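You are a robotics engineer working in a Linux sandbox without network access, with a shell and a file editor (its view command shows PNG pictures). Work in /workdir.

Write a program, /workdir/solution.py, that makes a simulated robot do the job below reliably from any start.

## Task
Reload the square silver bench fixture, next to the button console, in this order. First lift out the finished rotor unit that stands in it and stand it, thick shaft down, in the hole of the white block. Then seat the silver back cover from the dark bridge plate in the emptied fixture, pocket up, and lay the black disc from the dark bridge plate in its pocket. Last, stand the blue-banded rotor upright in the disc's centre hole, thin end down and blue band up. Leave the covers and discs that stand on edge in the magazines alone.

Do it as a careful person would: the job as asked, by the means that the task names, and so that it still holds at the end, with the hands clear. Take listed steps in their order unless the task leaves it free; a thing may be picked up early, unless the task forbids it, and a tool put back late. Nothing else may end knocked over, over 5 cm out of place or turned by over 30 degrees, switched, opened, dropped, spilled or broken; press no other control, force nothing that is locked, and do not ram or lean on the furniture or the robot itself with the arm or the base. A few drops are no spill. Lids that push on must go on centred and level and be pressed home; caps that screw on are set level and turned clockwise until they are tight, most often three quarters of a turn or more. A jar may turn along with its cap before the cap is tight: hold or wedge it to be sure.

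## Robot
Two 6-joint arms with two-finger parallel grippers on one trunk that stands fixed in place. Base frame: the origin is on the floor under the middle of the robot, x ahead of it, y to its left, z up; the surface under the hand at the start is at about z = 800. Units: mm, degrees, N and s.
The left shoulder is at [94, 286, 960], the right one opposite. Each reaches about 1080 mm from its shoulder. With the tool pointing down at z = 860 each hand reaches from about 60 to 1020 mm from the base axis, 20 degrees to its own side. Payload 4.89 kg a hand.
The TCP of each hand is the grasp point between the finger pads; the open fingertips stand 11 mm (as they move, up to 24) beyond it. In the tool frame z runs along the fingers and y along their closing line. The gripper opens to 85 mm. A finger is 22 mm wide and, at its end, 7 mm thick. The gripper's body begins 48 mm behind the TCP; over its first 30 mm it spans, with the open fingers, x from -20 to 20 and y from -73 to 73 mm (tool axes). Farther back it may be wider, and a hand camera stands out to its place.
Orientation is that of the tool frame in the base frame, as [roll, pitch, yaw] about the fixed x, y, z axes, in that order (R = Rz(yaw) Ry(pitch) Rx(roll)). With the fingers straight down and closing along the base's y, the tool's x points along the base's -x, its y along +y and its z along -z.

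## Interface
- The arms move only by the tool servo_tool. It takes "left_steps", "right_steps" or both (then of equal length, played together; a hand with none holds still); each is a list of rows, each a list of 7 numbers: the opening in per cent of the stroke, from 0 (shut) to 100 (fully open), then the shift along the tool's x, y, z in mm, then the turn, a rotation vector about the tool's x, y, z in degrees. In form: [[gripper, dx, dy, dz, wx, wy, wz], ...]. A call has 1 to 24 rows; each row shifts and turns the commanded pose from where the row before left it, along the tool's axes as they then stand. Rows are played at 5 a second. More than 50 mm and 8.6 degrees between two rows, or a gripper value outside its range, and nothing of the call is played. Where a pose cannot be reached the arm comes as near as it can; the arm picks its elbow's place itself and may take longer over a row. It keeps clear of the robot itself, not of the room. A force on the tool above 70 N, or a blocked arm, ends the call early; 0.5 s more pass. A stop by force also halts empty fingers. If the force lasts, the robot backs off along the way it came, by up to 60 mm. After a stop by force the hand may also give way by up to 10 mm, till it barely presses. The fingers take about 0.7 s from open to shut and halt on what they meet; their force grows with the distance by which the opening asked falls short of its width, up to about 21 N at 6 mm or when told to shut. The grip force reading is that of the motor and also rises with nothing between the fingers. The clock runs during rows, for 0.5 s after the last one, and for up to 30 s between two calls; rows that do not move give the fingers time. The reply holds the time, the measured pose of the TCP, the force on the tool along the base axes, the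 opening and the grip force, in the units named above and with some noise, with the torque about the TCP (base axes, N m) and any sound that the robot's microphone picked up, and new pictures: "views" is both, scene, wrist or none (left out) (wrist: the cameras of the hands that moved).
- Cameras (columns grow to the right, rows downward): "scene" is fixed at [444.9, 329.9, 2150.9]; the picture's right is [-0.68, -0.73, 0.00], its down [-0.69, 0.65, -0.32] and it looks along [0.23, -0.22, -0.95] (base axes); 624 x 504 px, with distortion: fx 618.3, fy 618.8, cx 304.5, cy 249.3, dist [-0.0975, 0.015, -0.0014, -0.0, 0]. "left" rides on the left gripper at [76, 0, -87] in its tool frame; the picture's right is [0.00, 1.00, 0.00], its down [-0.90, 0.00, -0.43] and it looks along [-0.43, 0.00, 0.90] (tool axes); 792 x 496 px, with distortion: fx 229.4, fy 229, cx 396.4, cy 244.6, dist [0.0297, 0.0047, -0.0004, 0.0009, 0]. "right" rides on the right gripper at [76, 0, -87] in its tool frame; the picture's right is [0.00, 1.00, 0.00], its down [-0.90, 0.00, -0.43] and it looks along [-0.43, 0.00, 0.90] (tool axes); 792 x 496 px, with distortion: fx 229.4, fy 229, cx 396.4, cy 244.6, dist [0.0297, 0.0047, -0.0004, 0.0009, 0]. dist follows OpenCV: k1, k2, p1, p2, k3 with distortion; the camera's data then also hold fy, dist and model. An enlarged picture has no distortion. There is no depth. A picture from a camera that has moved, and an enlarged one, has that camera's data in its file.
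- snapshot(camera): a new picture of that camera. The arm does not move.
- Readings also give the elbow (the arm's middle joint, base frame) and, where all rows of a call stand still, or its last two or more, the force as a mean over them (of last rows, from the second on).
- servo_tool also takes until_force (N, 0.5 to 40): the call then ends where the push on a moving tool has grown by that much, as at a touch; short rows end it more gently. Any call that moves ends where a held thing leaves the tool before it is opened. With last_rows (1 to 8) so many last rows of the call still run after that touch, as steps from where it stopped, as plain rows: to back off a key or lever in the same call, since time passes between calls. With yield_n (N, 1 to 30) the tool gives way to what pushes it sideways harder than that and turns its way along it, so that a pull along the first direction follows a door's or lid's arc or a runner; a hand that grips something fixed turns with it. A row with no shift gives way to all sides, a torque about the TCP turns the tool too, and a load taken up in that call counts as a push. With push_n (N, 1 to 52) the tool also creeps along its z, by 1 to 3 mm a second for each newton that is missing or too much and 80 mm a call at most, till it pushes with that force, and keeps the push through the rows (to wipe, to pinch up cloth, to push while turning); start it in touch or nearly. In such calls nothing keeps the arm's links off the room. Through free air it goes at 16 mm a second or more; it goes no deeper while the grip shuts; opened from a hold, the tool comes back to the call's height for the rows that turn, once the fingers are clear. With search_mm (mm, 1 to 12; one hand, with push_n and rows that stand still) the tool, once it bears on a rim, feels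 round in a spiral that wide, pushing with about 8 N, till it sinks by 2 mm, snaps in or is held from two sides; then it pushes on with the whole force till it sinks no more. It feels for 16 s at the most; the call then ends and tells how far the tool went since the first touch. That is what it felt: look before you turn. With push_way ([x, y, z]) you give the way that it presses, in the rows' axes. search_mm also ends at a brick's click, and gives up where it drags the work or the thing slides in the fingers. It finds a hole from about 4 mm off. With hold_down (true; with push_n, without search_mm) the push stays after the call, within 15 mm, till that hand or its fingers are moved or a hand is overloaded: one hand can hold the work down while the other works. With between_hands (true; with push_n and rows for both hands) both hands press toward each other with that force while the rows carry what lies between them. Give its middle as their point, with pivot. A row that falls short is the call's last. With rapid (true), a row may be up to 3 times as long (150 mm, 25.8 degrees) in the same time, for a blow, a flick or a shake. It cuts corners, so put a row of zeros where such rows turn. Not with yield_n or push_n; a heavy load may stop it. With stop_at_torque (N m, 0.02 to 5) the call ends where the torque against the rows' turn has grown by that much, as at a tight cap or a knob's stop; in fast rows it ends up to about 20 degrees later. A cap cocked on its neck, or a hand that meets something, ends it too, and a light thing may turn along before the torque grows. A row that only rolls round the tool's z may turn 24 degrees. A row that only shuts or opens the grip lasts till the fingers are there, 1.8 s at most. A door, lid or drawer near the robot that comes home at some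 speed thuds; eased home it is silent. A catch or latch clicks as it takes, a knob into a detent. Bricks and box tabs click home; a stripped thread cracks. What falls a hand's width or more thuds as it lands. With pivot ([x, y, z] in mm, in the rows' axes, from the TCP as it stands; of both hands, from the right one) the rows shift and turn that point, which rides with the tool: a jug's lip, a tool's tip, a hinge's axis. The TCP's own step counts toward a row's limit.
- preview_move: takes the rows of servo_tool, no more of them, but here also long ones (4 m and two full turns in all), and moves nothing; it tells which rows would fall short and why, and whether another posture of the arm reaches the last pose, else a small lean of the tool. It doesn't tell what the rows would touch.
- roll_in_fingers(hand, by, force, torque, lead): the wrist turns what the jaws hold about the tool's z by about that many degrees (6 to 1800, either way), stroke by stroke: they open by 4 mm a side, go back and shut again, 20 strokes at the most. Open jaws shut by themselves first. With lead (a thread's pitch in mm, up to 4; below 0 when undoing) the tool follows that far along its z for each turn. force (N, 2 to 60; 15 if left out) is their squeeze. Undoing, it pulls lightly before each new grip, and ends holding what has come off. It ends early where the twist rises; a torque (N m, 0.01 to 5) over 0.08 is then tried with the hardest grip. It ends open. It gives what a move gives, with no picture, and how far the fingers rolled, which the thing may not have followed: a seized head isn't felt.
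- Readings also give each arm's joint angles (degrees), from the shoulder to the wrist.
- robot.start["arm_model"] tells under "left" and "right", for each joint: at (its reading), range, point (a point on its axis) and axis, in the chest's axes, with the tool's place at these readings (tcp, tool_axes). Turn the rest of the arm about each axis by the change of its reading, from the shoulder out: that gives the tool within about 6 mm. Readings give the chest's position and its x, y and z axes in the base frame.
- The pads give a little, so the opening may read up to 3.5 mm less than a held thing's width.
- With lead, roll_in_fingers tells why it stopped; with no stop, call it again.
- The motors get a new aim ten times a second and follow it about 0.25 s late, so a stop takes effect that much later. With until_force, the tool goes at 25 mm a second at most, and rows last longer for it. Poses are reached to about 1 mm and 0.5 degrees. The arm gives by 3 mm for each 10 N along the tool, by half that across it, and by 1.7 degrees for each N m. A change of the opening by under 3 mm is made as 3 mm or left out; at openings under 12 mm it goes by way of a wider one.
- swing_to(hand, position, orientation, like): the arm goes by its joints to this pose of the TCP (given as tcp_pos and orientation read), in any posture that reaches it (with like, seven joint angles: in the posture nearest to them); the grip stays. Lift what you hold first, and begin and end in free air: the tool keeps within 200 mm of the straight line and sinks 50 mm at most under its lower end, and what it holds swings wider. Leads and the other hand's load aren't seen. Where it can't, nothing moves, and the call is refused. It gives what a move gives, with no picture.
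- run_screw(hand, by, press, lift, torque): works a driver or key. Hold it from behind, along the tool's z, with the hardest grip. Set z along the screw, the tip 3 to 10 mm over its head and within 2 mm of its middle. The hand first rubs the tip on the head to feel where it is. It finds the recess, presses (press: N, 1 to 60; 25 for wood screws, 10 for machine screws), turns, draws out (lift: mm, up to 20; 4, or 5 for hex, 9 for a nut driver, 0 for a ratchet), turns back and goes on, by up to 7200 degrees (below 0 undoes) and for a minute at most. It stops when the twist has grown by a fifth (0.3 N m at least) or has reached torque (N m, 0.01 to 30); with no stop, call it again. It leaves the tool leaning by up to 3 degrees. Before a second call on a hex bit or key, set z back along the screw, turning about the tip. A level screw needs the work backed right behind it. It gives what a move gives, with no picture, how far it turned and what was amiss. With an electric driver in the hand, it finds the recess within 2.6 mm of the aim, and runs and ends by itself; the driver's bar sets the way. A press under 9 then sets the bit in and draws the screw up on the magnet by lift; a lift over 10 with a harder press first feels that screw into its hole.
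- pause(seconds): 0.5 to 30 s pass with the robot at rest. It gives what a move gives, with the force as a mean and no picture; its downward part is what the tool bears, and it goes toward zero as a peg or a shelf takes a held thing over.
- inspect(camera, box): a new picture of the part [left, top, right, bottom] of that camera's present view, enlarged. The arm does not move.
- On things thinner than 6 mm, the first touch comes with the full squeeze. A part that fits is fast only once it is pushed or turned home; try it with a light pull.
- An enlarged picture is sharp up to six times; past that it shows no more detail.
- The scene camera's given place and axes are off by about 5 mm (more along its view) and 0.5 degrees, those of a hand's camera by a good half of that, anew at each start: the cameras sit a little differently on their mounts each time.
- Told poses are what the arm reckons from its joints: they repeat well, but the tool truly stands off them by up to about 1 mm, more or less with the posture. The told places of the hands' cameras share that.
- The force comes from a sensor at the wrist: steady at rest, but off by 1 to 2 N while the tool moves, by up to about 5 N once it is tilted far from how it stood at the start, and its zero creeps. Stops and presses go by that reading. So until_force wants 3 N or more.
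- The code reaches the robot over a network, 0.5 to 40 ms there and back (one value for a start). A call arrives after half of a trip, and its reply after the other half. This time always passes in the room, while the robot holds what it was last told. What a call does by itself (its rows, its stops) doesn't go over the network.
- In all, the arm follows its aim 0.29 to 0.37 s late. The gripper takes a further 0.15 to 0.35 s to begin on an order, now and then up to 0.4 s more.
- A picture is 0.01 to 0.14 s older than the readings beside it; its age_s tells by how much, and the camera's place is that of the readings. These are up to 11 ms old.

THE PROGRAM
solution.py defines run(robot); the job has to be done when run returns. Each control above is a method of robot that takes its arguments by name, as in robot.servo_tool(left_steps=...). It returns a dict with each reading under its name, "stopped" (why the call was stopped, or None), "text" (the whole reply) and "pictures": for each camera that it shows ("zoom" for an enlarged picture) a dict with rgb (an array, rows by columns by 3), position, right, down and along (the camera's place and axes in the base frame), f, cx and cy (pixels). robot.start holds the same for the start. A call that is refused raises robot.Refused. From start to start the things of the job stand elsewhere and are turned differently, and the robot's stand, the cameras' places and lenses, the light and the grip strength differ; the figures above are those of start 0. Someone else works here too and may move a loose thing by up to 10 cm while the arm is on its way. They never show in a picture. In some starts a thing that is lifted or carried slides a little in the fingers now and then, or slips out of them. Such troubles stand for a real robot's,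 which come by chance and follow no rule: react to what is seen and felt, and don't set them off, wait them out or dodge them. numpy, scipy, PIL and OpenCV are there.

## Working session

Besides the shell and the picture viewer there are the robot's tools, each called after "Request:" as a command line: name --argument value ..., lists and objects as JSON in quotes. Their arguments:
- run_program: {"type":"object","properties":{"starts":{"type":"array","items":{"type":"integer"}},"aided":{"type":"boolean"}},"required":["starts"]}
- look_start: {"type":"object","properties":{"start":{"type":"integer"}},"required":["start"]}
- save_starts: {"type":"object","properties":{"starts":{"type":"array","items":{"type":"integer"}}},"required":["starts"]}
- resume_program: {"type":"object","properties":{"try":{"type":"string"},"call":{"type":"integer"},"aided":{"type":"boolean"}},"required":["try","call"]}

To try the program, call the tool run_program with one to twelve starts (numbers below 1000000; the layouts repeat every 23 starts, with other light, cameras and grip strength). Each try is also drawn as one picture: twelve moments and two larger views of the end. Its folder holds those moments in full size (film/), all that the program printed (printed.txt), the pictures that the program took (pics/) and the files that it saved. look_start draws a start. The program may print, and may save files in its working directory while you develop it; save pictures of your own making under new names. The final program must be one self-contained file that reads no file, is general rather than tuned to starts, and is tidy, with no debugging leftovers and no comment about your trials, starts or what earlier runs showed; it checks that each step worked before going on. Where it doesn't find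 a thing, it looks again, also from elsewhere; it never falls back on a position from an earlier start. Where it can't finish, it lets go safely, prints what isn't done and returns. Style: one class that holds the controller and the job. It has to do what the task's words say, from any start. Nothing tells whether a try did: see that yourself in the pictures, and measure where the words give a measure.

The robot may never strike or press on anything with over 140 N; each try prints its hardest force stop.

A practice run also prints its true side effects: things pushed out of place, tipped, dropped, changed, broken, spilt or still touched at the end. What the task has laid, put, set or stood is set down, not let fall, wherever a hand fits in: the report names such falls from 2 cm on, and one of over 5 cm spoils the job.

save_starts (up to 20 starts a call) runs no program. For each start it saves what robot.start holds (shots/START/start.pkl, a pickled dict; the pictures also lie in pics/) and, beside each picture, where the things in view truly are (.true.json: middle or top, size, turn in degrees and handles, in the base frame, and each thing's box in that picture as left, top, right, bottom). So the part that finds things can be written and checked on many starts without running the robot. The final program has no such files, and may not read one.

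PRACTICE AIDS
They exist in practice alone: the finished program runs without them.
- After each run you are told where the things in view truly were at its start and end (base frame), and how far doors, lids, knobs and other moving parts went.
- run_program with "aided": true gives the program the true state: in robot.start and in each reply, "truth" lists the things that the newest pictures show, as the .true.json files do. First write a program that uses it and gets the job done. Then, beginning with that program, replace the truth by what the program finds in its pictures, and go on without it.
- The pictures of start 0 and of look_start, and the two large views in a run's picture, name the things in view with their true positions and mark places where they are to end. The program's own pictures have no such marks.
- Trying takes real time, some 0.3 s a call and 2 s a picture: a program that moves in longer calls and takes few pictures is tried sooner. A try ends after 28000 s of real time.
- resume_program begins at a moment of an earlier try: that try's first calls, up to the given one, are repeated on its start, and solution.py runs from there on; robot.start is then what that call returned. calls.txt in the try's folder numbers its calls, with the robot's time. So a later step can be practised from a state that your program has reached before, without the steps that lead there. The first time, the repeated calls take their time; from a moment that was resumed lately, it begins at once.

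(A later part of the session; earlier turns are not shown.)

View /workdir/pics/scenes0.png

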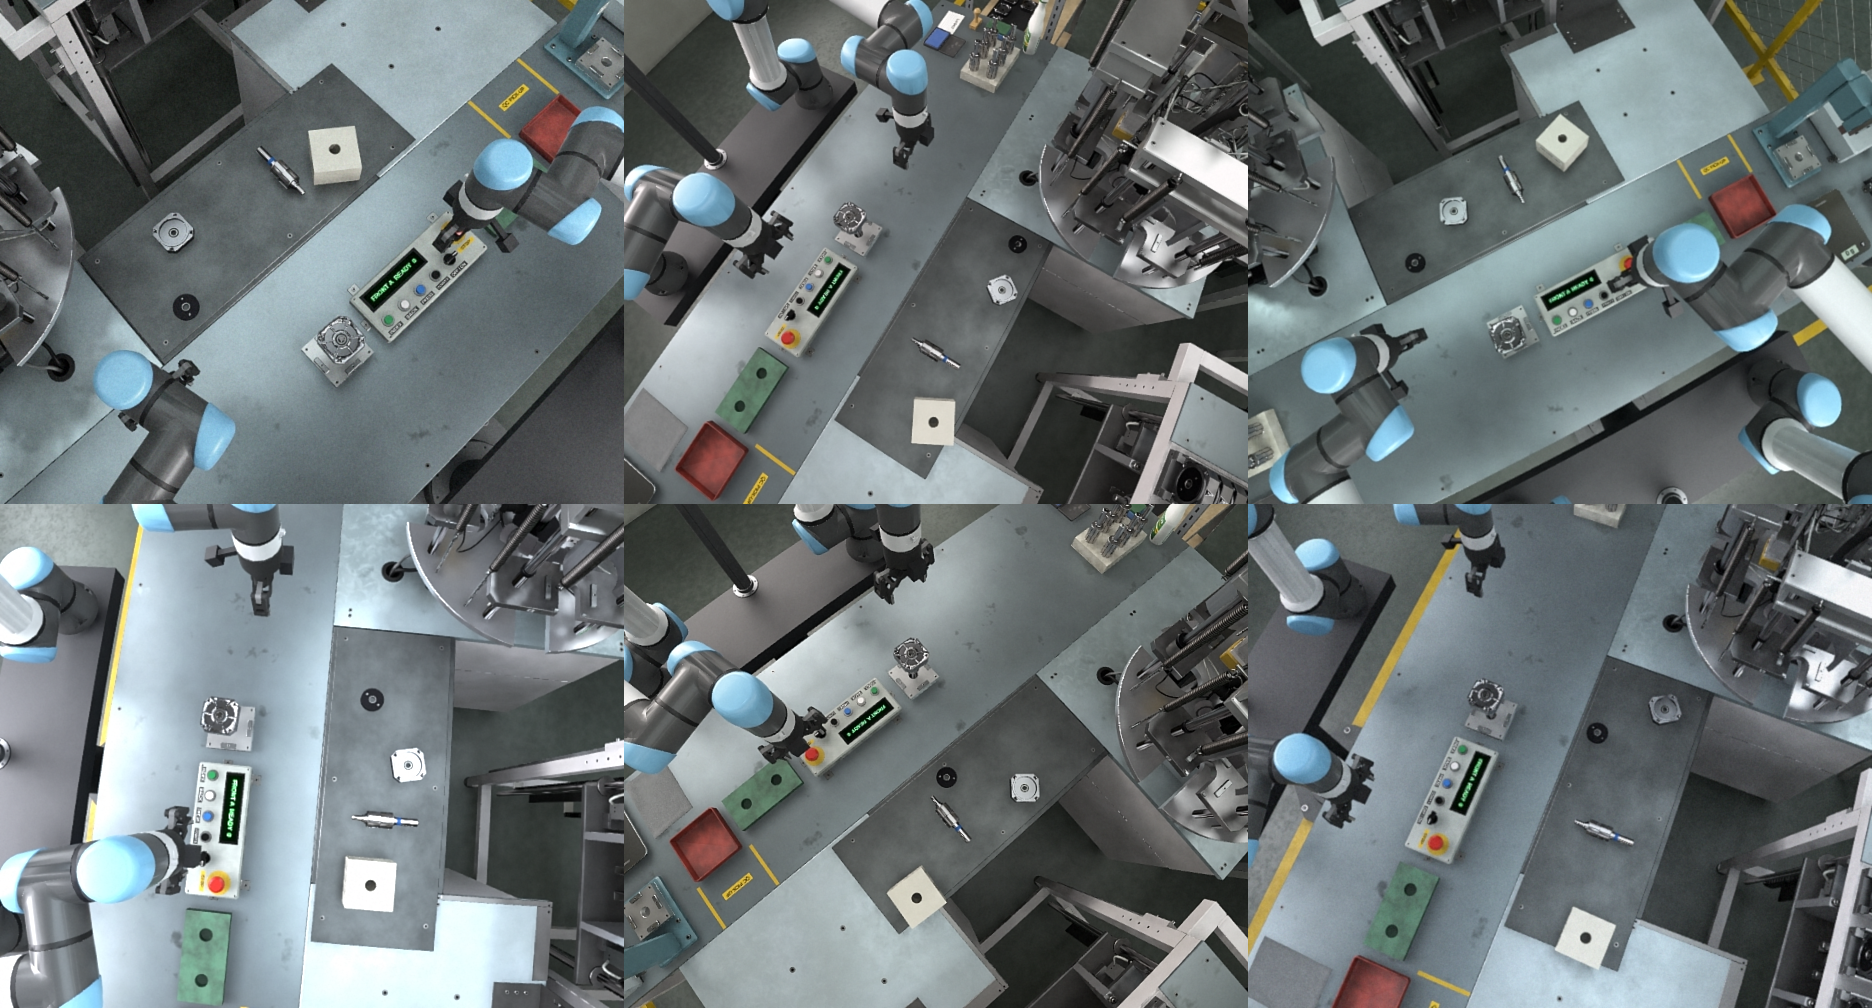

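View /workdir/pics/scenes1.png

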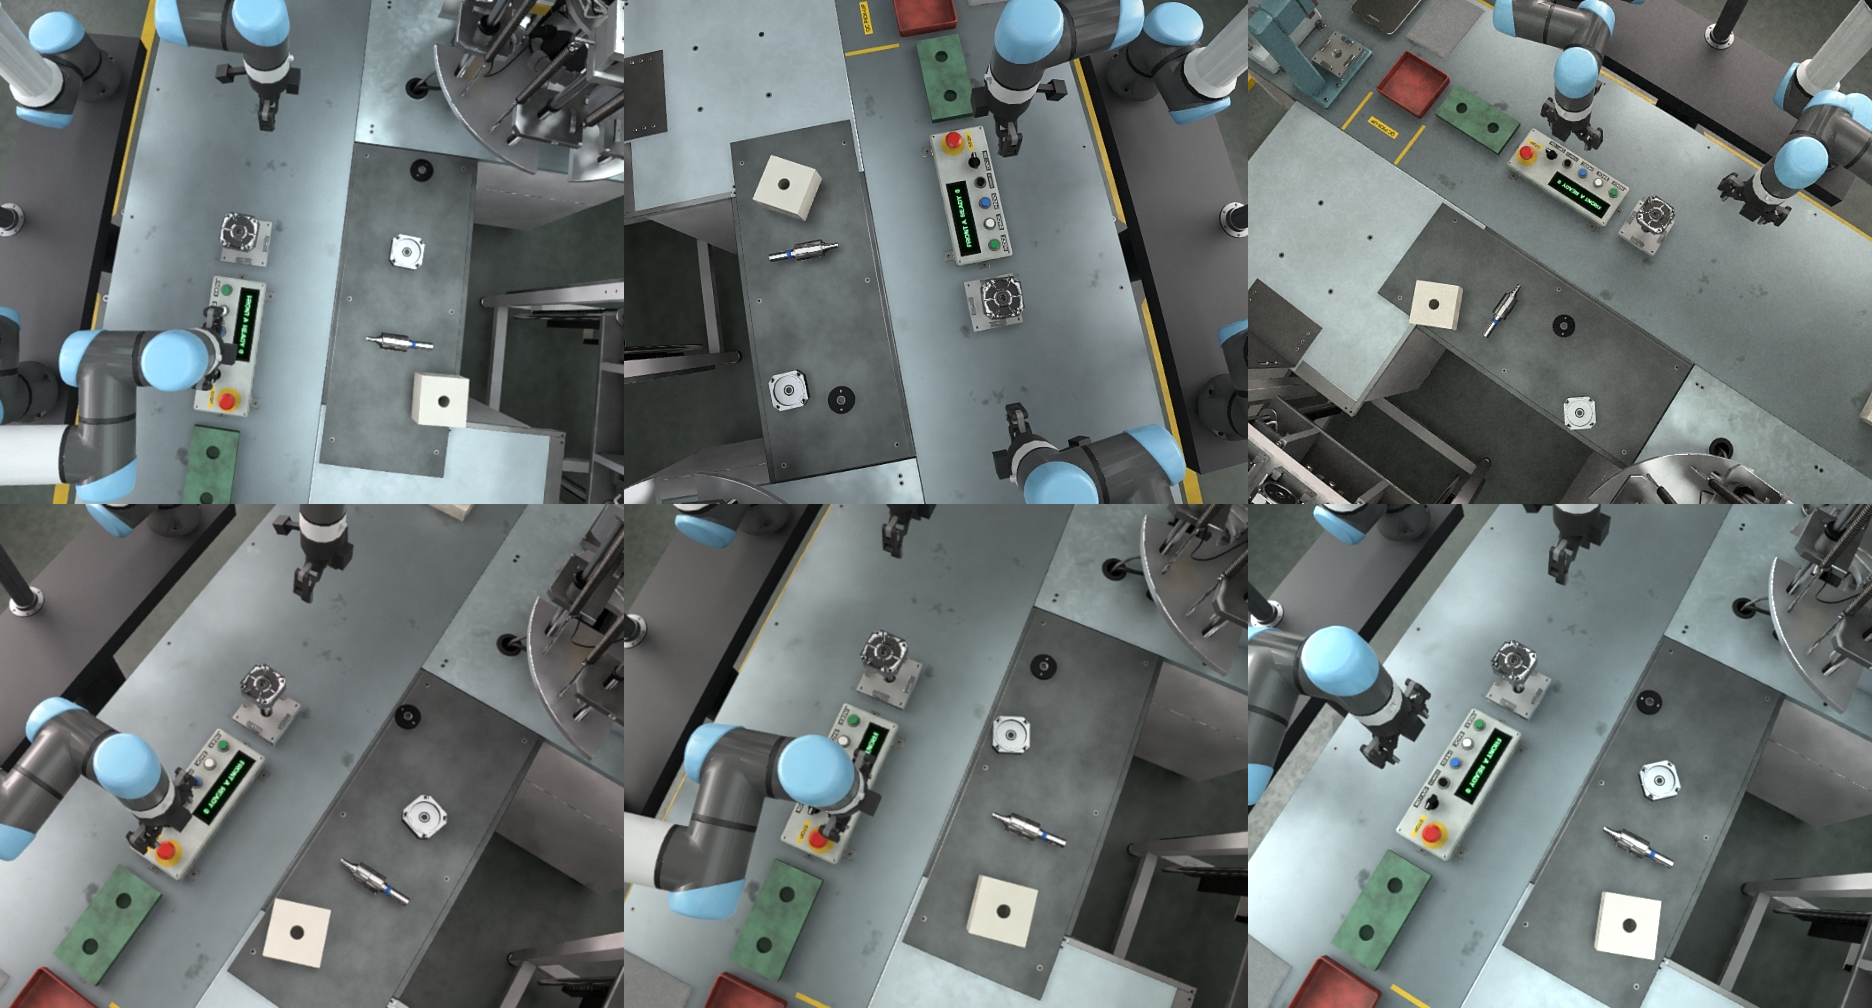

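View /workdir/pics/scenes2.png

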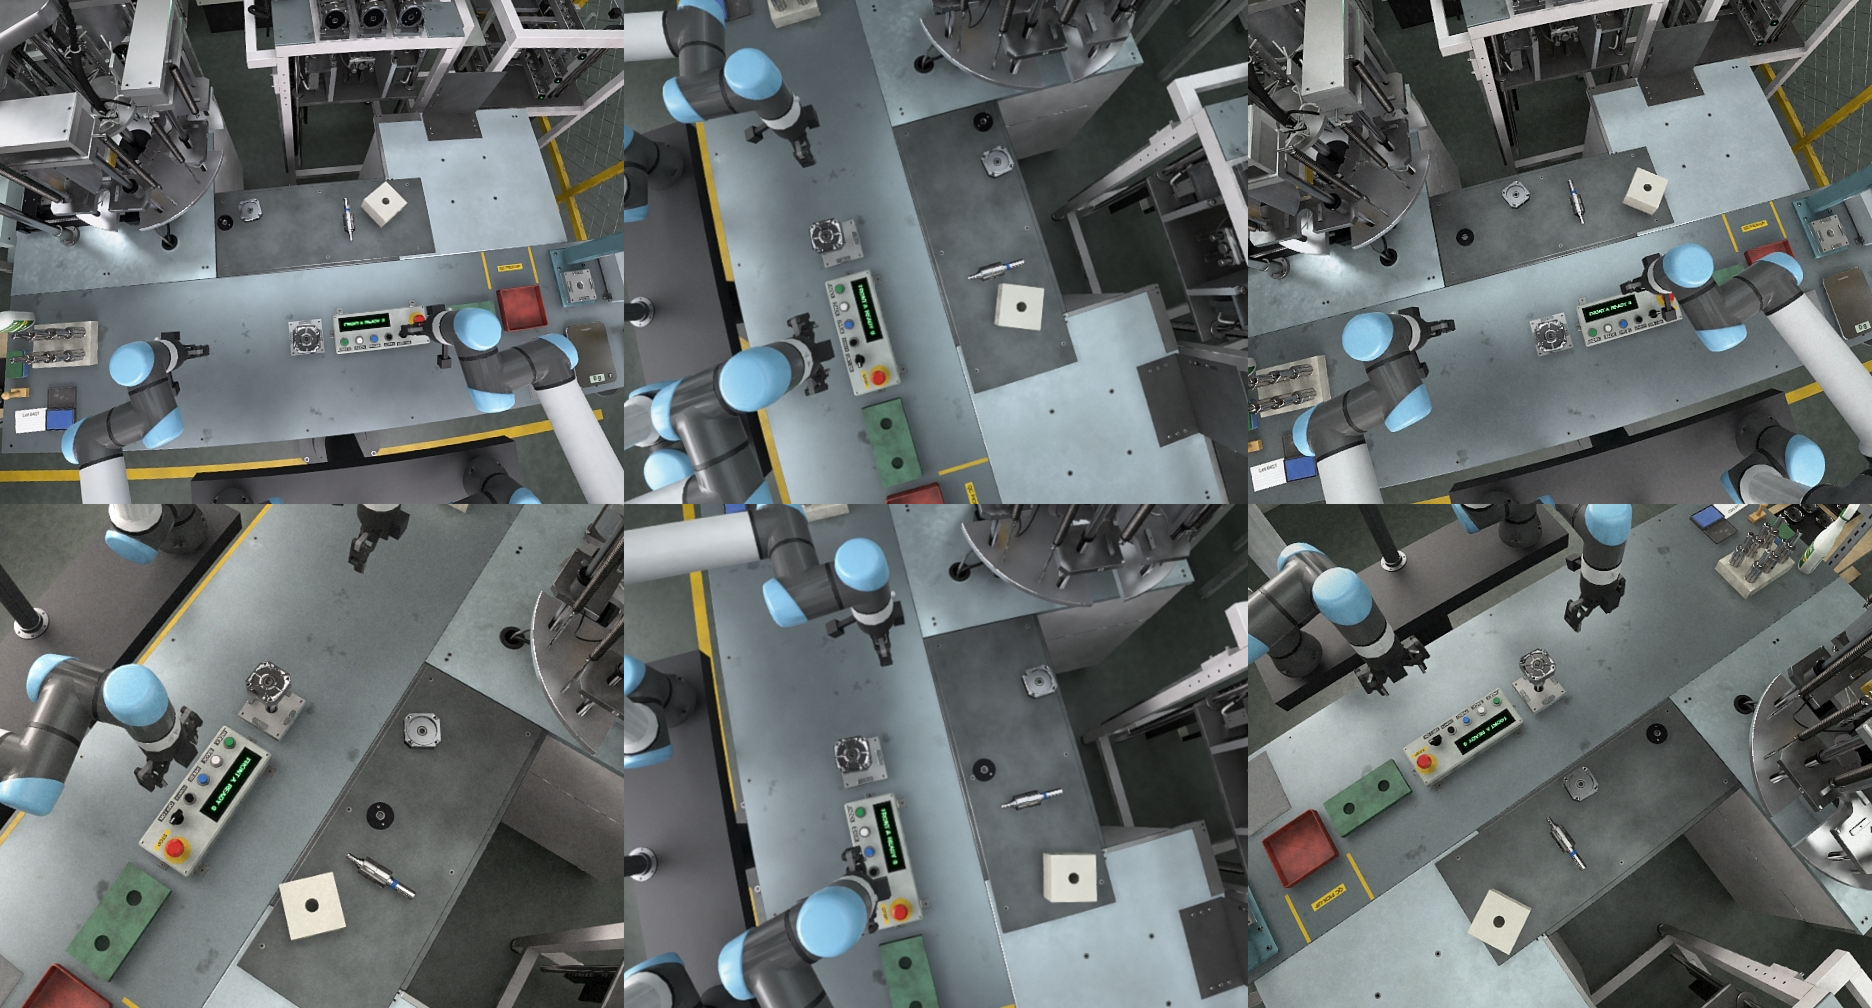

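```bash
cd /workdir; grep -o '{"name": "white unit stand"[^}]*}' shots/15/pics/*.true.json; grep -o '{"name": "blue banded rotor"[^}]*}' shots/*/pics/*scene.true.json | head -5; grep -ho '"name": "[^"]*"' shots/*/pics/*.true.json | sort | uniq -c
```

```text
shots/15/pics/000_left.true.json:{"name": "white unit stand", "centre": [865.0, -201.0, 840.0], "size": [110.0, 110.0, 68.0], "yaw": -44.0, "tilt": 0, "foot_top_z": [806.0, 874.0], "box": [18, 264, 153, 353]}
shots/15/pics/000_right.true.json:{"name": "white unit stand", "centre": [865.0, -201.0, 840.0], "size": [110.0, 110.0, 68.0], "yaw": -44.0, "tilt": 0, "foot_top_z": [806.0, 874.0], "box": [323, 307, 402, 387]}
shots/15/pics/000_scene.true.json:{"name": "white unit stand", "centre": [865.0, -201.0, 840.0], "size": [110.0, 110.0, 68.0], "yaw": -44.0, "tilt": 0, "foot_top_z": [806.0, 874.0], "box": [279, 368, 346, 437]}
shots/0/pics/000_scene.true.json:{"name": "blue banded rotor", "centre": [950.0, -70.0, 826.0], "size": [40.0, 40.0, 160.0], "yaw": -90.0, "tilt": 90, "foot_top_z": [803.0, 849.0], "box": [256, 146, 305, 195]}
shots/1/pics/000_scene.true.json:{"name": "blue banded rotor", "centre": [950.0, -170.0, 826.0], "size": [40.0, 40.0, 160.0], "yaw": -90.0, "tilt": 90, "foot_top_z": [803.0, 849.0], "box": [287, 337, 337, 370]}
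shots/10/pics/000_scene.true.json:{"name": "blue banded rotor", "centre": [950.0, -70.0, 826.0], "size": [40.0, 40.0, 160.0], "yaw": -90.0, "tilt": 90, "foot_top_z": [803.0, 849.0], "box": [368, 308, 442, 345]}
shots/11/pics/000_scene.true.json:{"name": "blue banded rotor", "centre": [1000.0, -70.0, 826.0], "size": [40.0, 40.0, 160.0], "yaw": -90.0, "tilt": 90, "foot_top_z": [803.0, 849.0], "box": [355, 322, 426, 365]}
shots/12/pics/000_scene.true.json:{"name": "blue banded rotor", "centre": [1000.0, -70.0, 826.0], "size": [40.0, 40.0, 160.0], "yaw": -90.0, "tilt": 90, "foot_top_z": [803.0, 849.0], "box": [342, 198, 356, 241]}
     69 "name": "back button"
     69 "name": "back cover of the pressed unit"
     69 "name": "back cover pocket"
     69 "name": "back cover"
     69 "name": "bench fixture nest"
     69 "name": "blue banded rotor"
     69 "name": "counter reset button"
     63 "name": "green rack"
     69 "name": "index button"
     69 "name": "inertia disc bore"
     69 "name": "inertia disc"
     69 "name": "press button"
     69 "name": "press power switch"
     69 "name": "pressed rotor unit"
     69 "name": "red emergency stop"
     54 "name": "unit stand well"
      3 "name": "white unit stand"
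```

```bash
cd /workdir; python3 -c "
import pickle,numpy as np,json
np.set_printoptions(precision=1,suppress=True,linewidth=150)
for s in [0,1,5,9,12,17]:
    d=pickle.load(open(f'shots/{s}/start.pkl','rb'))
    for h in ['left','right']:
        m=d['arm_model'][h]; P=np.array(m['point']+[m['tcp']])
        print(s,h,P[0],np.linalg.norm(np.diff(P,axis=0),axis=1),m['at'])
    for c in ['left','right']:
        p=d['pictures'][c]; print('   ',c,p['f'],p['cx'],p['cy'],p['dist'],p['rgb'].shape,p['position']-np.array(d[c+'_tcp_pos']),np.round(p['along'],3).tolist())
for s in range(23):
    T={}
    for c in ['scene','left','right']:
        for t in json.load(open(f'shots/{s}/pics/000_{c}.true.json'))['things']: T[t['name']]=t
    o=[]
    for n in ['pressed rotor unit','unit stand well','back cover','inertia disc','blue banded rotor']:
        if n in T:
            p=np.array(T[n].get('centre',T[n].get('top')))
            o.append('%s L%4d R%4d'%(n[:6],np.hypot(p[0]-60,p[1]-420),np.hypot(p[0]-60,p[1]+420)))
    print(s,' | '.join(o))
"
```

```text
0 left [ 60. 420.   0.] [138.1   0.  444.7 392.  127.  141.5 142.1] [-14.42, 14.31, 0.0, 83.87, 98.18, 90.0, -14.42]
0 right [  60. -420.    0.] [138.    0.  444.8 392.  127.  141.3 142.1] [14.29, 5.48, 0.0, 94.52, 100.03, 89.98, 14.32]
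    left 229.4 396.4 244.6 [ 0.  0. -0.  0.  0.] (496, 792, 3) [-77.2   0.3  87. ] [0.432, -0.0, -0.902]
    right 229.4 396.4 244.6 [ 0.  0. -0.  0.  0.] (496, 792, 3) [-76.7   0.2  86.3] [0.431, -0.0, -0.902]
1 left [ 60. 420.   0.] [138.    0.  444.7 392.  127.  141.4 142. ] [5.16, 15.07, 0.0, 82.07, 97.1, 89.99, 5.19]
1 right [  60. -420.    0.] [138.    0.  444.7 391.9 127.  141.4 142.1] [12.61, 3.04, 0.0, 88.31, 91.35, 90.0, 12.68]
    left 229.4 396.4 244.6 [ 0.  0. -0.  0.  0.] (496, 792, 3) [-75.5  -0.6  87.2] [0.43, 0.0, -0.903]
    right 229.4 396.4 244.6 [ 0.  0. -0.  0.  0.] (496, 792, 3) [-75.9  -0.2  86.2] [0.43, -0.0, -0.903]
5 left [ 60. 420.   0.] [138.    0.  444.7 392.  127.  141.5 142. ] [-19.72, 0.07, 0.0, 96.91, 96.97, 90.0, -19.73]
5 right [  60. -420.    0.] [138.    0.  444.7 392.1 127.1 141.4 142. ] [15.92, 6.45, 0.0, 86.26, 92.73, 90.0, 15.92]
    left 229.4 396.4 244.6 [ 0.  0. -0.  0.  0.] (496, 792, 3) [-76.    1.   86.7] [0.429, 0.0, -0.903]
    right 229.4 396.4 244.6 [ 0.  0. -0.  0.  0.] (496, 792, 3) [-76.5   0.2  86.3] [0.43, -0.0, -0.903]
9 left [ 60. 420.   0.] [138.    0.  444.7 392.  127.  141.5 142. ] [3.87, 11.12, 0.0, 80.04, 91.5, 90.17, 4.21]
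9 right [  60. -420.    0.] [138.    0.  444.7 392.  127.  141.5 142. ] [1.51, 15.35, 0.0, 80.69, 96.1, 90.0, 1.57]
    left 229.4 396.4 244.6 [ 0.  0. -0.  0.  0.] (496, 792, 3) [-76.   -0.1  86.3] [0.436, 0.005, -0.9]
    right 229.4 396.4 244.6 [ 0.  0. -0.  0.  0.] (496, 792, 3) [-75.9   0.4  86.3] [0.431, -0.001, -0.902]
12 left [ 60. 420.   0.] [138.    0.  444.8 392.  127.  141.4 142.1] [-17.56, 6.49, 0.0, 98.55, 105.09, 89.98, -17.65]
12 right [  60. -420.    0.] [138.    0.  444.7 392.  126.9 141.5 142. ] [9.44, 12.3, 0.0, 90.61, 102.93, 90.03, 9.42]
    left 229.4 396.4 244.6 [ 0.  0. -0.  0.  0.] (496, 792, 3) [-77.3   0.5  86.7] [0.432, -0.0, -0.902]
    right 229.4 396.4 244.6 [ 0.  0. -0.  0.  0.] (496, 792, 3) [-76.4   0.   86.2] [0.431, 0.0, -0.902]
17 left [ 60. 420.   0.] [138.    0.  444.8 392.  127.  141.4 142. ] [3.0, 13.03, 0.0, 82.3, 95.33, 90.04, 3.02]
17 right [  60. -420.    0.] [138.    0.  444.7 392.  127.  141.4 142. ] [12.91, 3.36, 0.0, 91.84, 95.26, 89.94, 13.0]
    left 229.4 396.4 244.6 [ 0.  0. -0.  0.  0.] (496, 792, 3) [-77.3   0.7  87. ] [0.431, 0.001, -0.902]
    right 229.4 396.4 244.6 [ 0.  0. -0.  0.  0.] (496, 792, 3) [-76.8   0.1  86.2] [0.431, 0.001, -0.902]
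0 presse L 571 R 732 | unit s L1026 R 861 | back c L 965 R1138 | inerti L 798 R1072 | blue b L1015 R 956
1 presse L 629 R 661 | unit s L1231 R 981 | back c L1025 R1100 | inerti L 963 R1166 | blue b L1067 R 924
2 presse L 547 R 770 | unit s L1110 R 943 | back c L 917 R1066 | inerti L 801 R1105 | blue b L 992 R 975
3 presse L 571 R 732 | unit s L1072 R 882 | back c L1003 R1060 | inerti L 861 R1062 | blue b L1015 R 956
4 presse L 527 R 810 | unit s L1151 R1018 | back c L 977 R1171 | inerti L 856 R 948 | blue b L 971 R 997
5 presse L 621 R 874 | unit s L1222 R1050 | back c L1034 R1329 | inerti L 891 R1128 | blue b L1064 R1087
6 presse L 629 R 661 | back c L 959 R1003 | inerti L 917 R1137 | blue b L1067 R 924
7 presse L 599 R 696 | unit s L1135 R 914 | back c L1002 R1143 | inerti L 885 R1075 | blue b L1041 R 939
8 presse L 571 R 732 | back c L1011 R1193 | inerti L 897 R 974 | blue b L1015 R 956
9 presse L 640 R 732 | unit s L1123 R 876 | back c L1026 R1071 | inerti L 832 R1049 | blue b L1084 R 986
10 presse L 571 R 732 | unit s L1111 R 911 | back c L 845 R 944 | inerti L 809 R1064 | blue b L1015 R 956
11 presse L 615 R 767 | unit s L1177 R1007 | back c L 980 R1048 | inerti L 840 R1054 | blue b L1060 R1003
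12 presse L 615 R 767 | unit s L1159 R1001 | back c L1020 R1234 | inerti L 976 R1264 | blue b L1060 R1003
13 presse L 629 R 661 | back c L1032 R1131 | inerti L1002 R1201 | blue b L1067 R 924
14 presse L 571 R 732 | unit s L1123 R 867 | back c L1015 R1112 | inerti L 876 R1145 | blue b L1015 R 956
15 presse L 571 R 732 | unit s L1016 R 834 | back c L 821 R1054 | inerti L 907 R 946 | blue b L1015 R 956
16 presse L 571 R 732 | unit s L1159 R 937 | back c L1015 R1187 | inerti L 882 R 912 | blue b L1015 R 956
17 presse L 615 R 767 | unit s L1238 R1007 | back c L 914 R 963 | inerti L 851 R1122 | blue b L1060 R1003
18 presse L 571 R 732 | back c L 993 R1189 | inerti L 857 R1130 | blue b L1015 R 956
19 presse L 571 R 732 | back c L1013 R1157 | inerti L 920 R1061 | blue b L1015 R 956
20 presse L 571 R 732 | unit s L1213 R 987 | back c L 921 R1083 | inerti L 872 R1133 | blue b L1015 R 956
21 presse L 527 R 810 | unit s L1045 R 927 | back c L 967 R1065 | inerti L 895 R1213 | blue b L 971 R 997
22 presse L 527 R 810 | unit s L1031 R 834 | back c L 981 R1270 | inerti L 854 R1176 | blue b L 971 R 997
```

```bash
mkdir -p /workdir/dev; cd /workdir; cat > dev/base.py <<'E'
import numpy as np, cv2, pickle, os, time
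from scipy.spatial.transform import Rotation as Rot
np.set_printoptions(precision=2,suppress=True,linewidth=160)
def unit(v): v=np.asarray(v,float); return v/np.linalg.norm(v)
def rz(d): return Rot.from_euler('z',d,degrees=True).as_matrix()
def ry(d): return Rot.from_euler('y',d,degrees=True).as_matrix()
def rx(d): return Rot.from_euler('x',d,degrees=True).as_matrix()
DOWN=np.diag([-1.,1.,-1.])
def ori(az,tilt,roll=0):
    """tool leaning by tilt toward azimuth az, rolled about own z"""
    return rz(az)@ry(-tilt)@DOWN@rz(roll)
class B:
    def __init__(s,robot):
        s.r=robot; s.last=robot.start; s.grip={h:float(np.clip(robot.start[h+'_finger_gap']/0.85,0,100)) for h in('left','right')}; s.n=0
    def pose(s,h):
        return np.array(s.last[h+'_tcp_pos'],float),Rot.from_euler('xyz',s.last[h+'_orientation'],degrees=True).as_matrix()
    def call(s,**k):
        s.last=s.r.servo_tool(**k); return s.last
    def rows(s,h,p,R,step=45,turn=8):
        p0,R0=s.pose(h); rv=Rot.from_matrix(R0.T@R).as_rotvec(degrees=True); p=np.array(p,float)
        n=int(max(1,np.ceil(np.linalg.norm(p-p0)/step),np.ceil(np.linalg.norm(rv)/turn)))
        out=[]
        for i in range(n):
            Ri=R0@Rot.from_rotvec(rv*i/n,degrees=True).as_matrix()
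            out.append([s.grip[h],*(Ri.T@(p-p0)/n).tolist(),*(rv/n).tolist()])
        return out
    def move(s,h,p,R=None,step=45,turn=8,**k):
        if R is None: R=s.pose(h)[1]
        rows=s.rows(h,p,R,step,turn)
        for i in range(0,len(rows),24):
            s.call(**{h+'_steps':rows[i:i+24]},**k)
            if s.last['stopped']: break
        p1,R1=s.pose(h)
        print(h,'t',s.last['t'],'to',np.array(p),'err',p1-p,np.degrees(Rot.from_matrix(R.T@R1).magnitude()).round(2),'F',s.last[h+'_wrist_force'],'q',s.last[h+'_joint angles'],s.last['stopped'])
    def setgrip(s,h,g,n=1):
        s.grip[h]=g; s.call(**{h+'_steps':[[g,0,0,0,0,0,0]]*n})
        print(h,'grip',g,s.last[h+'_finger_gap'],s.last[h+'_finger_force'],'F',s.last[h+'_wrist_force'],'T',s.last[h+'_torque'],s.last['stopped'])
    def save(s,name,pic,h=None):
        d=dict(pic); d['reading']={k:v for k,v in s.last.items() if k!='pictures'}
        pickle.dump(d,open(name+'.pkl','wb')); cv2.imwrite(name+'.png',pic['rgb'][...,::-1])
    def snap(s,cam,name):
        r=s.r.snapshot(camera=cam); p=r['pictures'][cam]; s.save(name,p); return p
    def zoom(s,cam,box,name):
        r=s.r.inspect(camera=cam,box=[int(b) for b in box]); p=r['pictures']['zoom']; s.save(name,p); return p
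def project(pic,P):
    P=np.atleast_2d(P)-pic['position']; z=P@pic['along']; x=P@pic['right']/z; y=P@pic['down']/z
    if 'dist' in pic:
        k1,k2,p1,p2,k3=pic['dist']; r2=x*x+y*y; g=1+k1*r2+k2*r2**2+k3*r2**3
        x,y=x*g+2*p1*x*y+p2*(r2+2*x*x),y*g+p1*(r2+2*y*y)+2*p2*x*y
    return np.stack([pic['f']*x+pic['cx'],pic.get('fy',pic['f'])*y+pic['cy']],-1)
def boxof(pic,P,rad):
    c=project(pic,P)[0]; r=rad*pic['f']/((np.array(P)-pic['position'])@pic['along']); H,W=pic['rgb'].shape[:2]
    return [max(0,c[0]-r),max(0,c[1]-r),min(W,c[0]+r),min(H,c[1]+r)]
E
cat > dev/e1.py <<'E'
def run(robot):
    print(os.getcwd(),os.listdir('.'),os.path.exists('/workdir/dev'),[m for m in dir(robot) if m[0]!='_'])
    b=B(robot)
    print(robot.start['truth'] if 'truth' in robot.start else None)
    # side view of unit
    b.move('left',[550,330,1000],ori(-90,40))
    print(b.last['text']); print(b.last.keys())
    b.move('left',[550,260,900],ori(-90,75))
    p=b.snap('left','a'); z=b.zoom('left',boxof(p,[550,125,884],100),'a_z')
    print({k:(v if k!='rgb' else v.shape) for k,v in z.items()},boxof(p,[550,125,884],100))
    b.zoom('left',boxof(p,[550,125,820],70),'a_z2')
    b.zoom('left',boxof(p,[550,125,945],55),'a_z3')
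    b.move('left',[550,330,1050],ori(-90,40))
    b.move('left',[550,125,1020],ori(0,0))
    p=b.snap('left','b'); b.zoom('left',boxof(p,[550,125,950],60),'b_z')
    b.move('left',[850,300,1000],ori(0,10))
    b.move('left',[850,300,880],ori(0,10))
    p=b.snap('left','c'); b.zoom('left',boxof(p,[850,306,810],45),'c_z')
    b.move('left',[950,216,900],ori(-10,30))
    p=b.snap('left','d'); b.zoom('left',boxof(p,[1004,216,818],60),'d_z')
    b.move('right',[900,-70,1000],ori(0,25))
    b.move('right',[930,-70,900],ori(0,25))
    p=b.snap('right','e'); b.zoom('right',boxof(p,[950,-70,826],90),'e_z')
    b.move('right',[889,-185,950],ori(0,15))
    p=b.snap('right','f'); b.zoom('right',boxof(p,[889,-185,874],90),'f_z')
    p=b.snap('scene','g'); b.zoom('scene',boxof(p,[950,-70,826],100),'g_z')
E
cat dev/base.py dev/e1.py > solution.py
```

```text
(no output)
```

Request:
run_program --starts '[0]' --aided true

```text
start 0: the program ran to its end; ended at 21 s after 26 calls; force stops 0; side effects: none; picture: runs/003_start0/film.png
truly, at the start (base frame, mm): pressed rotor unit middle [550.0, 125.0, 884.0], turned -90.0 degrees; unit stand well top [889.0, -185.0, 812.0], turned -36.0 degrees; back cover middle [1004.0, 216.0, 818.0], turned -179.0 degrees; bench fixture nest top [550.0, 125.0, 820.0], turned -90.0 degrees; inertia disc middle [850.0, 306.0, 810.0], turned -64.0 degrees; back cover pocket top [1004.0, 216.0, 819.0], turned 169.0 degrees; blue banded rotor middle [950.0, -70.0, 826.0], turned -90.0 degrees; inertia disc bore top [850.0, 306.0, 791.0], turned -76.0 degrees; press power switch middle [526.0, -200.0, 844.0], turned to 90.0 degrees (shut 0.0, open 90.0); counter reset button middle [522.0, -150.0, 839.0], slid to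 -0.0 (shut 0.0, open 4.0); red emergency stop middle [565.0, -255.0, 858.0], slid to 0.0 (shut 0.0, open 8.0); press button middle [522.0, -100.0, 839.0], slid to -0.0 (shut 0.0, open 4.0); back button middle [522.0, -50.0, 839.0], slid to -0.0 (shut 0.0, open 4.0); index button middle [522.0, 0.0, 839.0], slid to -0.0 (shut 0.0, open 4.0); back cover of the pressed unit middle [550.0, 125.0, 947.0], turned to 0.0 degrees (shut 0.0, open 360.0); green rack middle [545.0, -440.0, 811.0], turned -90.0 degrees
truly, at the end (base frame, mm): pressed rotor unit middle [550.0, 125.0, 884.0], turned -90.0 degrees; back cover middle [1004.0, 216.0, 818.0], turned -179.0 degrees; inertia disc middle [850.0, 306.0, 810.0], turned -64.0 degrees; back cover pocket top [1004.0, 216.0, 819.0], turned 169.0 degrees; blue banded rotor middle [950.0, -70.0, 826.0], turned -90.0 degrees; white unit stand middle [889.0, -185.0, 840.0], turned -36.0 degrees; red emergency stop middle [565.0, -255.0, 858.0], slid to 0.0 (shut 0.0, open 8.0); press power switch middle [526.0, -200.0, 844.0], turned to 90.0 degrees (shut 0.0, open 90.0); counter reset button middle [522.0, -150.0, 839.0], slid to -0.0 (shut 0.0, open 4.0); press button middle [522.0, -100.0, 839.0], slid to -0.0 (shut 0.0, open 4.0); back button middle [522.0, -50.0, 839.0], slid to -0.0 (shut 0.0, open 4.0); back cover of the pressed unit middle [550.0, 125.0, 947.0], turned to 0.0 degrees (shut 0.0, open 360.0); index button middle [522.0, 0.0, 839.0], slid to -0.0 (shut 0.0, open 4.0)
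truly, parts that move: press power switch turns from 0 (shut) to 90 (open) degrees: 90 at the start, 90 to 90 on the way, 90 at the end; counter reset button slides from 0 (shut) to 4 (open) mm: -0 at the start, -0 to -0 on the way, -0 at the end; red emergency stop slides from 0 (shut) to 8 (open) mm: 0 at the start, 0 to 0 on the way, 0 at the end; press button slides from 0 (shut) to 4 (open) mm: -0 at the start, -0 to -0 on the way, -0 at the end; back button slides from 0 (shut) to 4 (open) mm: -0 at the start, -0 to -0 on the way, -0 at the end; index button slides from 0 (shut) to 4 (open) mm: -0 at the start, -0 to -0 on the way, -0 at the end; back cover of the pressed unit turns from 0 (shut) to 360 (open) degrees: 0 at the start, 0 to 0 on the way, 0 at the end
ft_finger_force: 0.1
left_joint angles: [-23.5, 3.5, 0.0, 111.8, 96.9, 53.7, -119.4]
left_elbow: [85.8, 423.9, 1384.1]
right_tcp_pos: [537.3, -160.2, 1072.9]
right_orientation: [-180.0, 0.0, -180.0]
right_wrist_force: [0.0, -0.1, 0.3]
right_torque: [0.01, 0.0, 0.01]
right_finger_gap: 85.2
right_finger_force: 0.0
right_joint angles: [14.3, 5.5, 0.0, 94.5, 100.0, 90.0, 14.3]
right_elbow: [97.9, -403.0, 1383.1]
left joints allow a turn about the tool's z of: [50.0, -290.0]
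chest position: [-0.2, 0.2, 960.1]
chest axes: [[1.0, 0.0, 0.0], [0.0, 1.0, 0.0], [0.0, 0.0, 1.0]]
dict_keys(['stopped', 'text', 't', 'left_tcp_pos', 'left_orientation', 'left_wrist_force', 'left_torque', 'left_finger_gap', 'left_finger_force', 'left_joint angles', 'left_elbow', 'right_tcp_pos', 'right_orientation', 'right_wrist_force', 'right_torque', 'right_finger_gap', 'right_finger_force', 'right_joint angles', 'right_elbow', "left joints allow a turn about the tool's z of", 'chest position', 'chest axes', 'truth', 'pictures'])
left t 5.0 to [550 260 900] err [-0.2 -0.4 -0.5] 0.22 F [-0.7, 0.3, 1.6] q [-24.2, 24.0, 0.0, 116.4, 83.4, 28.4, -150.1] None
{'position': array([549.3, 363.4, 848.3]), 'right': array([ 1., -0., -0.]), 'down': array([0.  , 0.18, 0.98]), 'along': array([-0.  , -0.98,  0.18]), 'f': 603.7, 'cx': 394.5, 'cy': 271.2, 'age_s': 0.029, 'rgb': (498, 792, 3)} [np.float64(302.2289087211033), np.float64(141.52608303919584), np.float64(492.6722873061854), np.float64(331.969461624278)]
left t 6.9 to [ 550  330 1050] err [-0.5  0.   0.5] 0.36 F [0.2, 0.7, -0.2] q [-23.4, 0.8, 0.0, 106.7, 89.3, 53.8, -119.0] None
left t 10.2 to [ 550  125 1020] err [-0.8  0.  -0.3] 0.3 F [0.6, 0.0, -0.8] q [17.6, 10.9, 0.0, 96.3, 107.3, 90.2, 17.4] None
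left t 12.6 to [ 850  300 1000] err [ 0.6 -0.3 -0.1] 0.38 F [0.9, -1.4, -0.5] q [-1.1, 38.3, 0.0, 62.3, 110.3, 89.6, -1.2] None
left t 13.8 to [850 300 880] err [0.5 0.2 0. ] 0.18 F [0.6, -1.0, 0.5] q [-1.1, 43.6, 0.0, 71.6, 125.1, 89.7, -1.2] None
left t 15.2 to [950 216 900] err [-0.7  0.1  0. ] 0.32 F [-0.2, -0.4, 0.3] q [3.7, 52.2, 0.0, 61.9, 143.8, 87.2, -5.5] None
right t 17.9 to [ 900  -70 1000] err [-0.1  1.4 -0.4] 0.14 F [-0.1, -1.0, -0.8] q [16.0, 50.2, 0.0, 47.7, 121.9, 96.7, 14.6] None
right t 19.2 to [930 -70 900] err [ 0.4 -0.4  1.2] 0.1 F [-0.5, -1.4, -0.5] q [15.4, 58.7, 0.0, 46.2, 129.2, 96.5, 14.0] None
right t 20.5 to [ 889 -185  950] err [-0.1 -0.2 -1.1] 0.43 F [0.3, -1.0, -0.6] q [7.3, 47.2, 0.0, 56.4, 118.7, 91.6, 7.2] None
```

```bash
cd /workdir; ls runs/003_start0 runs/003_start0/pics| head -80; head -c 600 runs/003_start0/printed.txt; cat > dev/mont.py <<'E'
import sys,cv2,numpy as np
def mont(out,files,cols=2,W=792,H=500):
    ims=[]
    for f in files:
        im=cv2.imread(f) if isinstance(f,str) else f
        s=min(W/im.shape[1],H/im.shape[0]); im=cv2.resize(im,None,fx=s,fy=s,interpolation=cv2.INTER_AREA if s<1 else cv2.INTER_CUBIC)
        if im.ndim==2: im=cv2.cvtColor(im,cv2.COLOR_GRAY2BGR)
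        c=np.zeros((H,W,3),np.uint8); c[:im.shape[0],:im.shape[1]]=im[:H,:W]; ims.append(c)
    while len(ims)%cols: ims.append(ims[0]*0)
    cv2.imwrite(out,np.vstack([np.hstack(ims[i:i+cols]) for i in range(0,len(ims),cols)]))
if __name__=='__main__':
    cols,W,H=map(int,sys.argv[1].split(','))
    mont('/workdir/pics/m.png',sys.argv[2:],cols,W,H)
E
cd runs/003_start0; python3 ../../dev/mont.py 3,620,500 a_z.png a_z2.png a_z3.png b_z.png c_z.png d_z.png e_z.png f_z.png g_z.png
```

```text
runs/003_start0:
a.pkl
a.png
a_z.pkl
a_z.png
a_z2.pkl
a_z2.png
a_z3.pkl
a_z3.png
b.pkl
b.png
b_z.pkl
b_z.png
c.pkl
c.png
c_z.pkl
c_z.png
calls.txt
d.pkl
d.png
d_z.pkl
d_z.png
e.pkl
e.png
e_z.pkl
e_z.png
f.pkl
f.png
f_z.pkl
f_z.png
film
film.png
g.pkl
g.png
g_z.pkl
g_z.png
pics
printed.txt
solution.py

runs/003_start0/pics:
000_left.json
000_left.png
000_right.json
000_right.png
000_scene.json
000_scene.png
003_left.json
003_left.png
004_zoom.json
004_zoom.png
006_zoom.json
006_zoom.png
007_zoom.json
007_zoom.png
011_left.json
011_left.png
012_zoom.json
012_zoom.png
015_left.json
015_left.png
016_zoom.json
016_zoom.png
018_left.json
018_left.png
019_zoom.json
019_zoom.png
023_right.json
023_right.png
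024_zoom.json
024_zoom.png
027_right.json
027_right.png
028_zoom.json
028_zoom.png
029_scene.json
029_scene.png
030_zoom.json
030_zoom.png
/workdir/runs/003_start0 ['.link', 'solution.py', 'printed.txt', 'pics'] True ['Refused', 'start']
[{'name': 'pressed rotor unit', 'centre': [550.0, 125.0, 884.0], 'size': [59.0, 59.0, 160.0], 'yaw': -90.0, 'tilt': 0, 'foot_top_z': [804.0, 964.0]}, {'name': 'unit stand well', 'top': [889.0, -185.0, 812.0], 'size': [27.0, 27.0], 'yaw': -36.0}, {'name': 'back cover', 'centre': [1004.0, 216.0, 818.0], 'size': [80.0, 80.0, 24.0], 'yaw': -179.0, 'tilt': 0, 'foot_top_z': [806.0, 830.0]}, {'name': 'bench fixture nest', 'top': [550.0, 125.0, 820.0], 'size': [84.0, 84.0], 'yaw': -90.0}, {'name': 'inert
```

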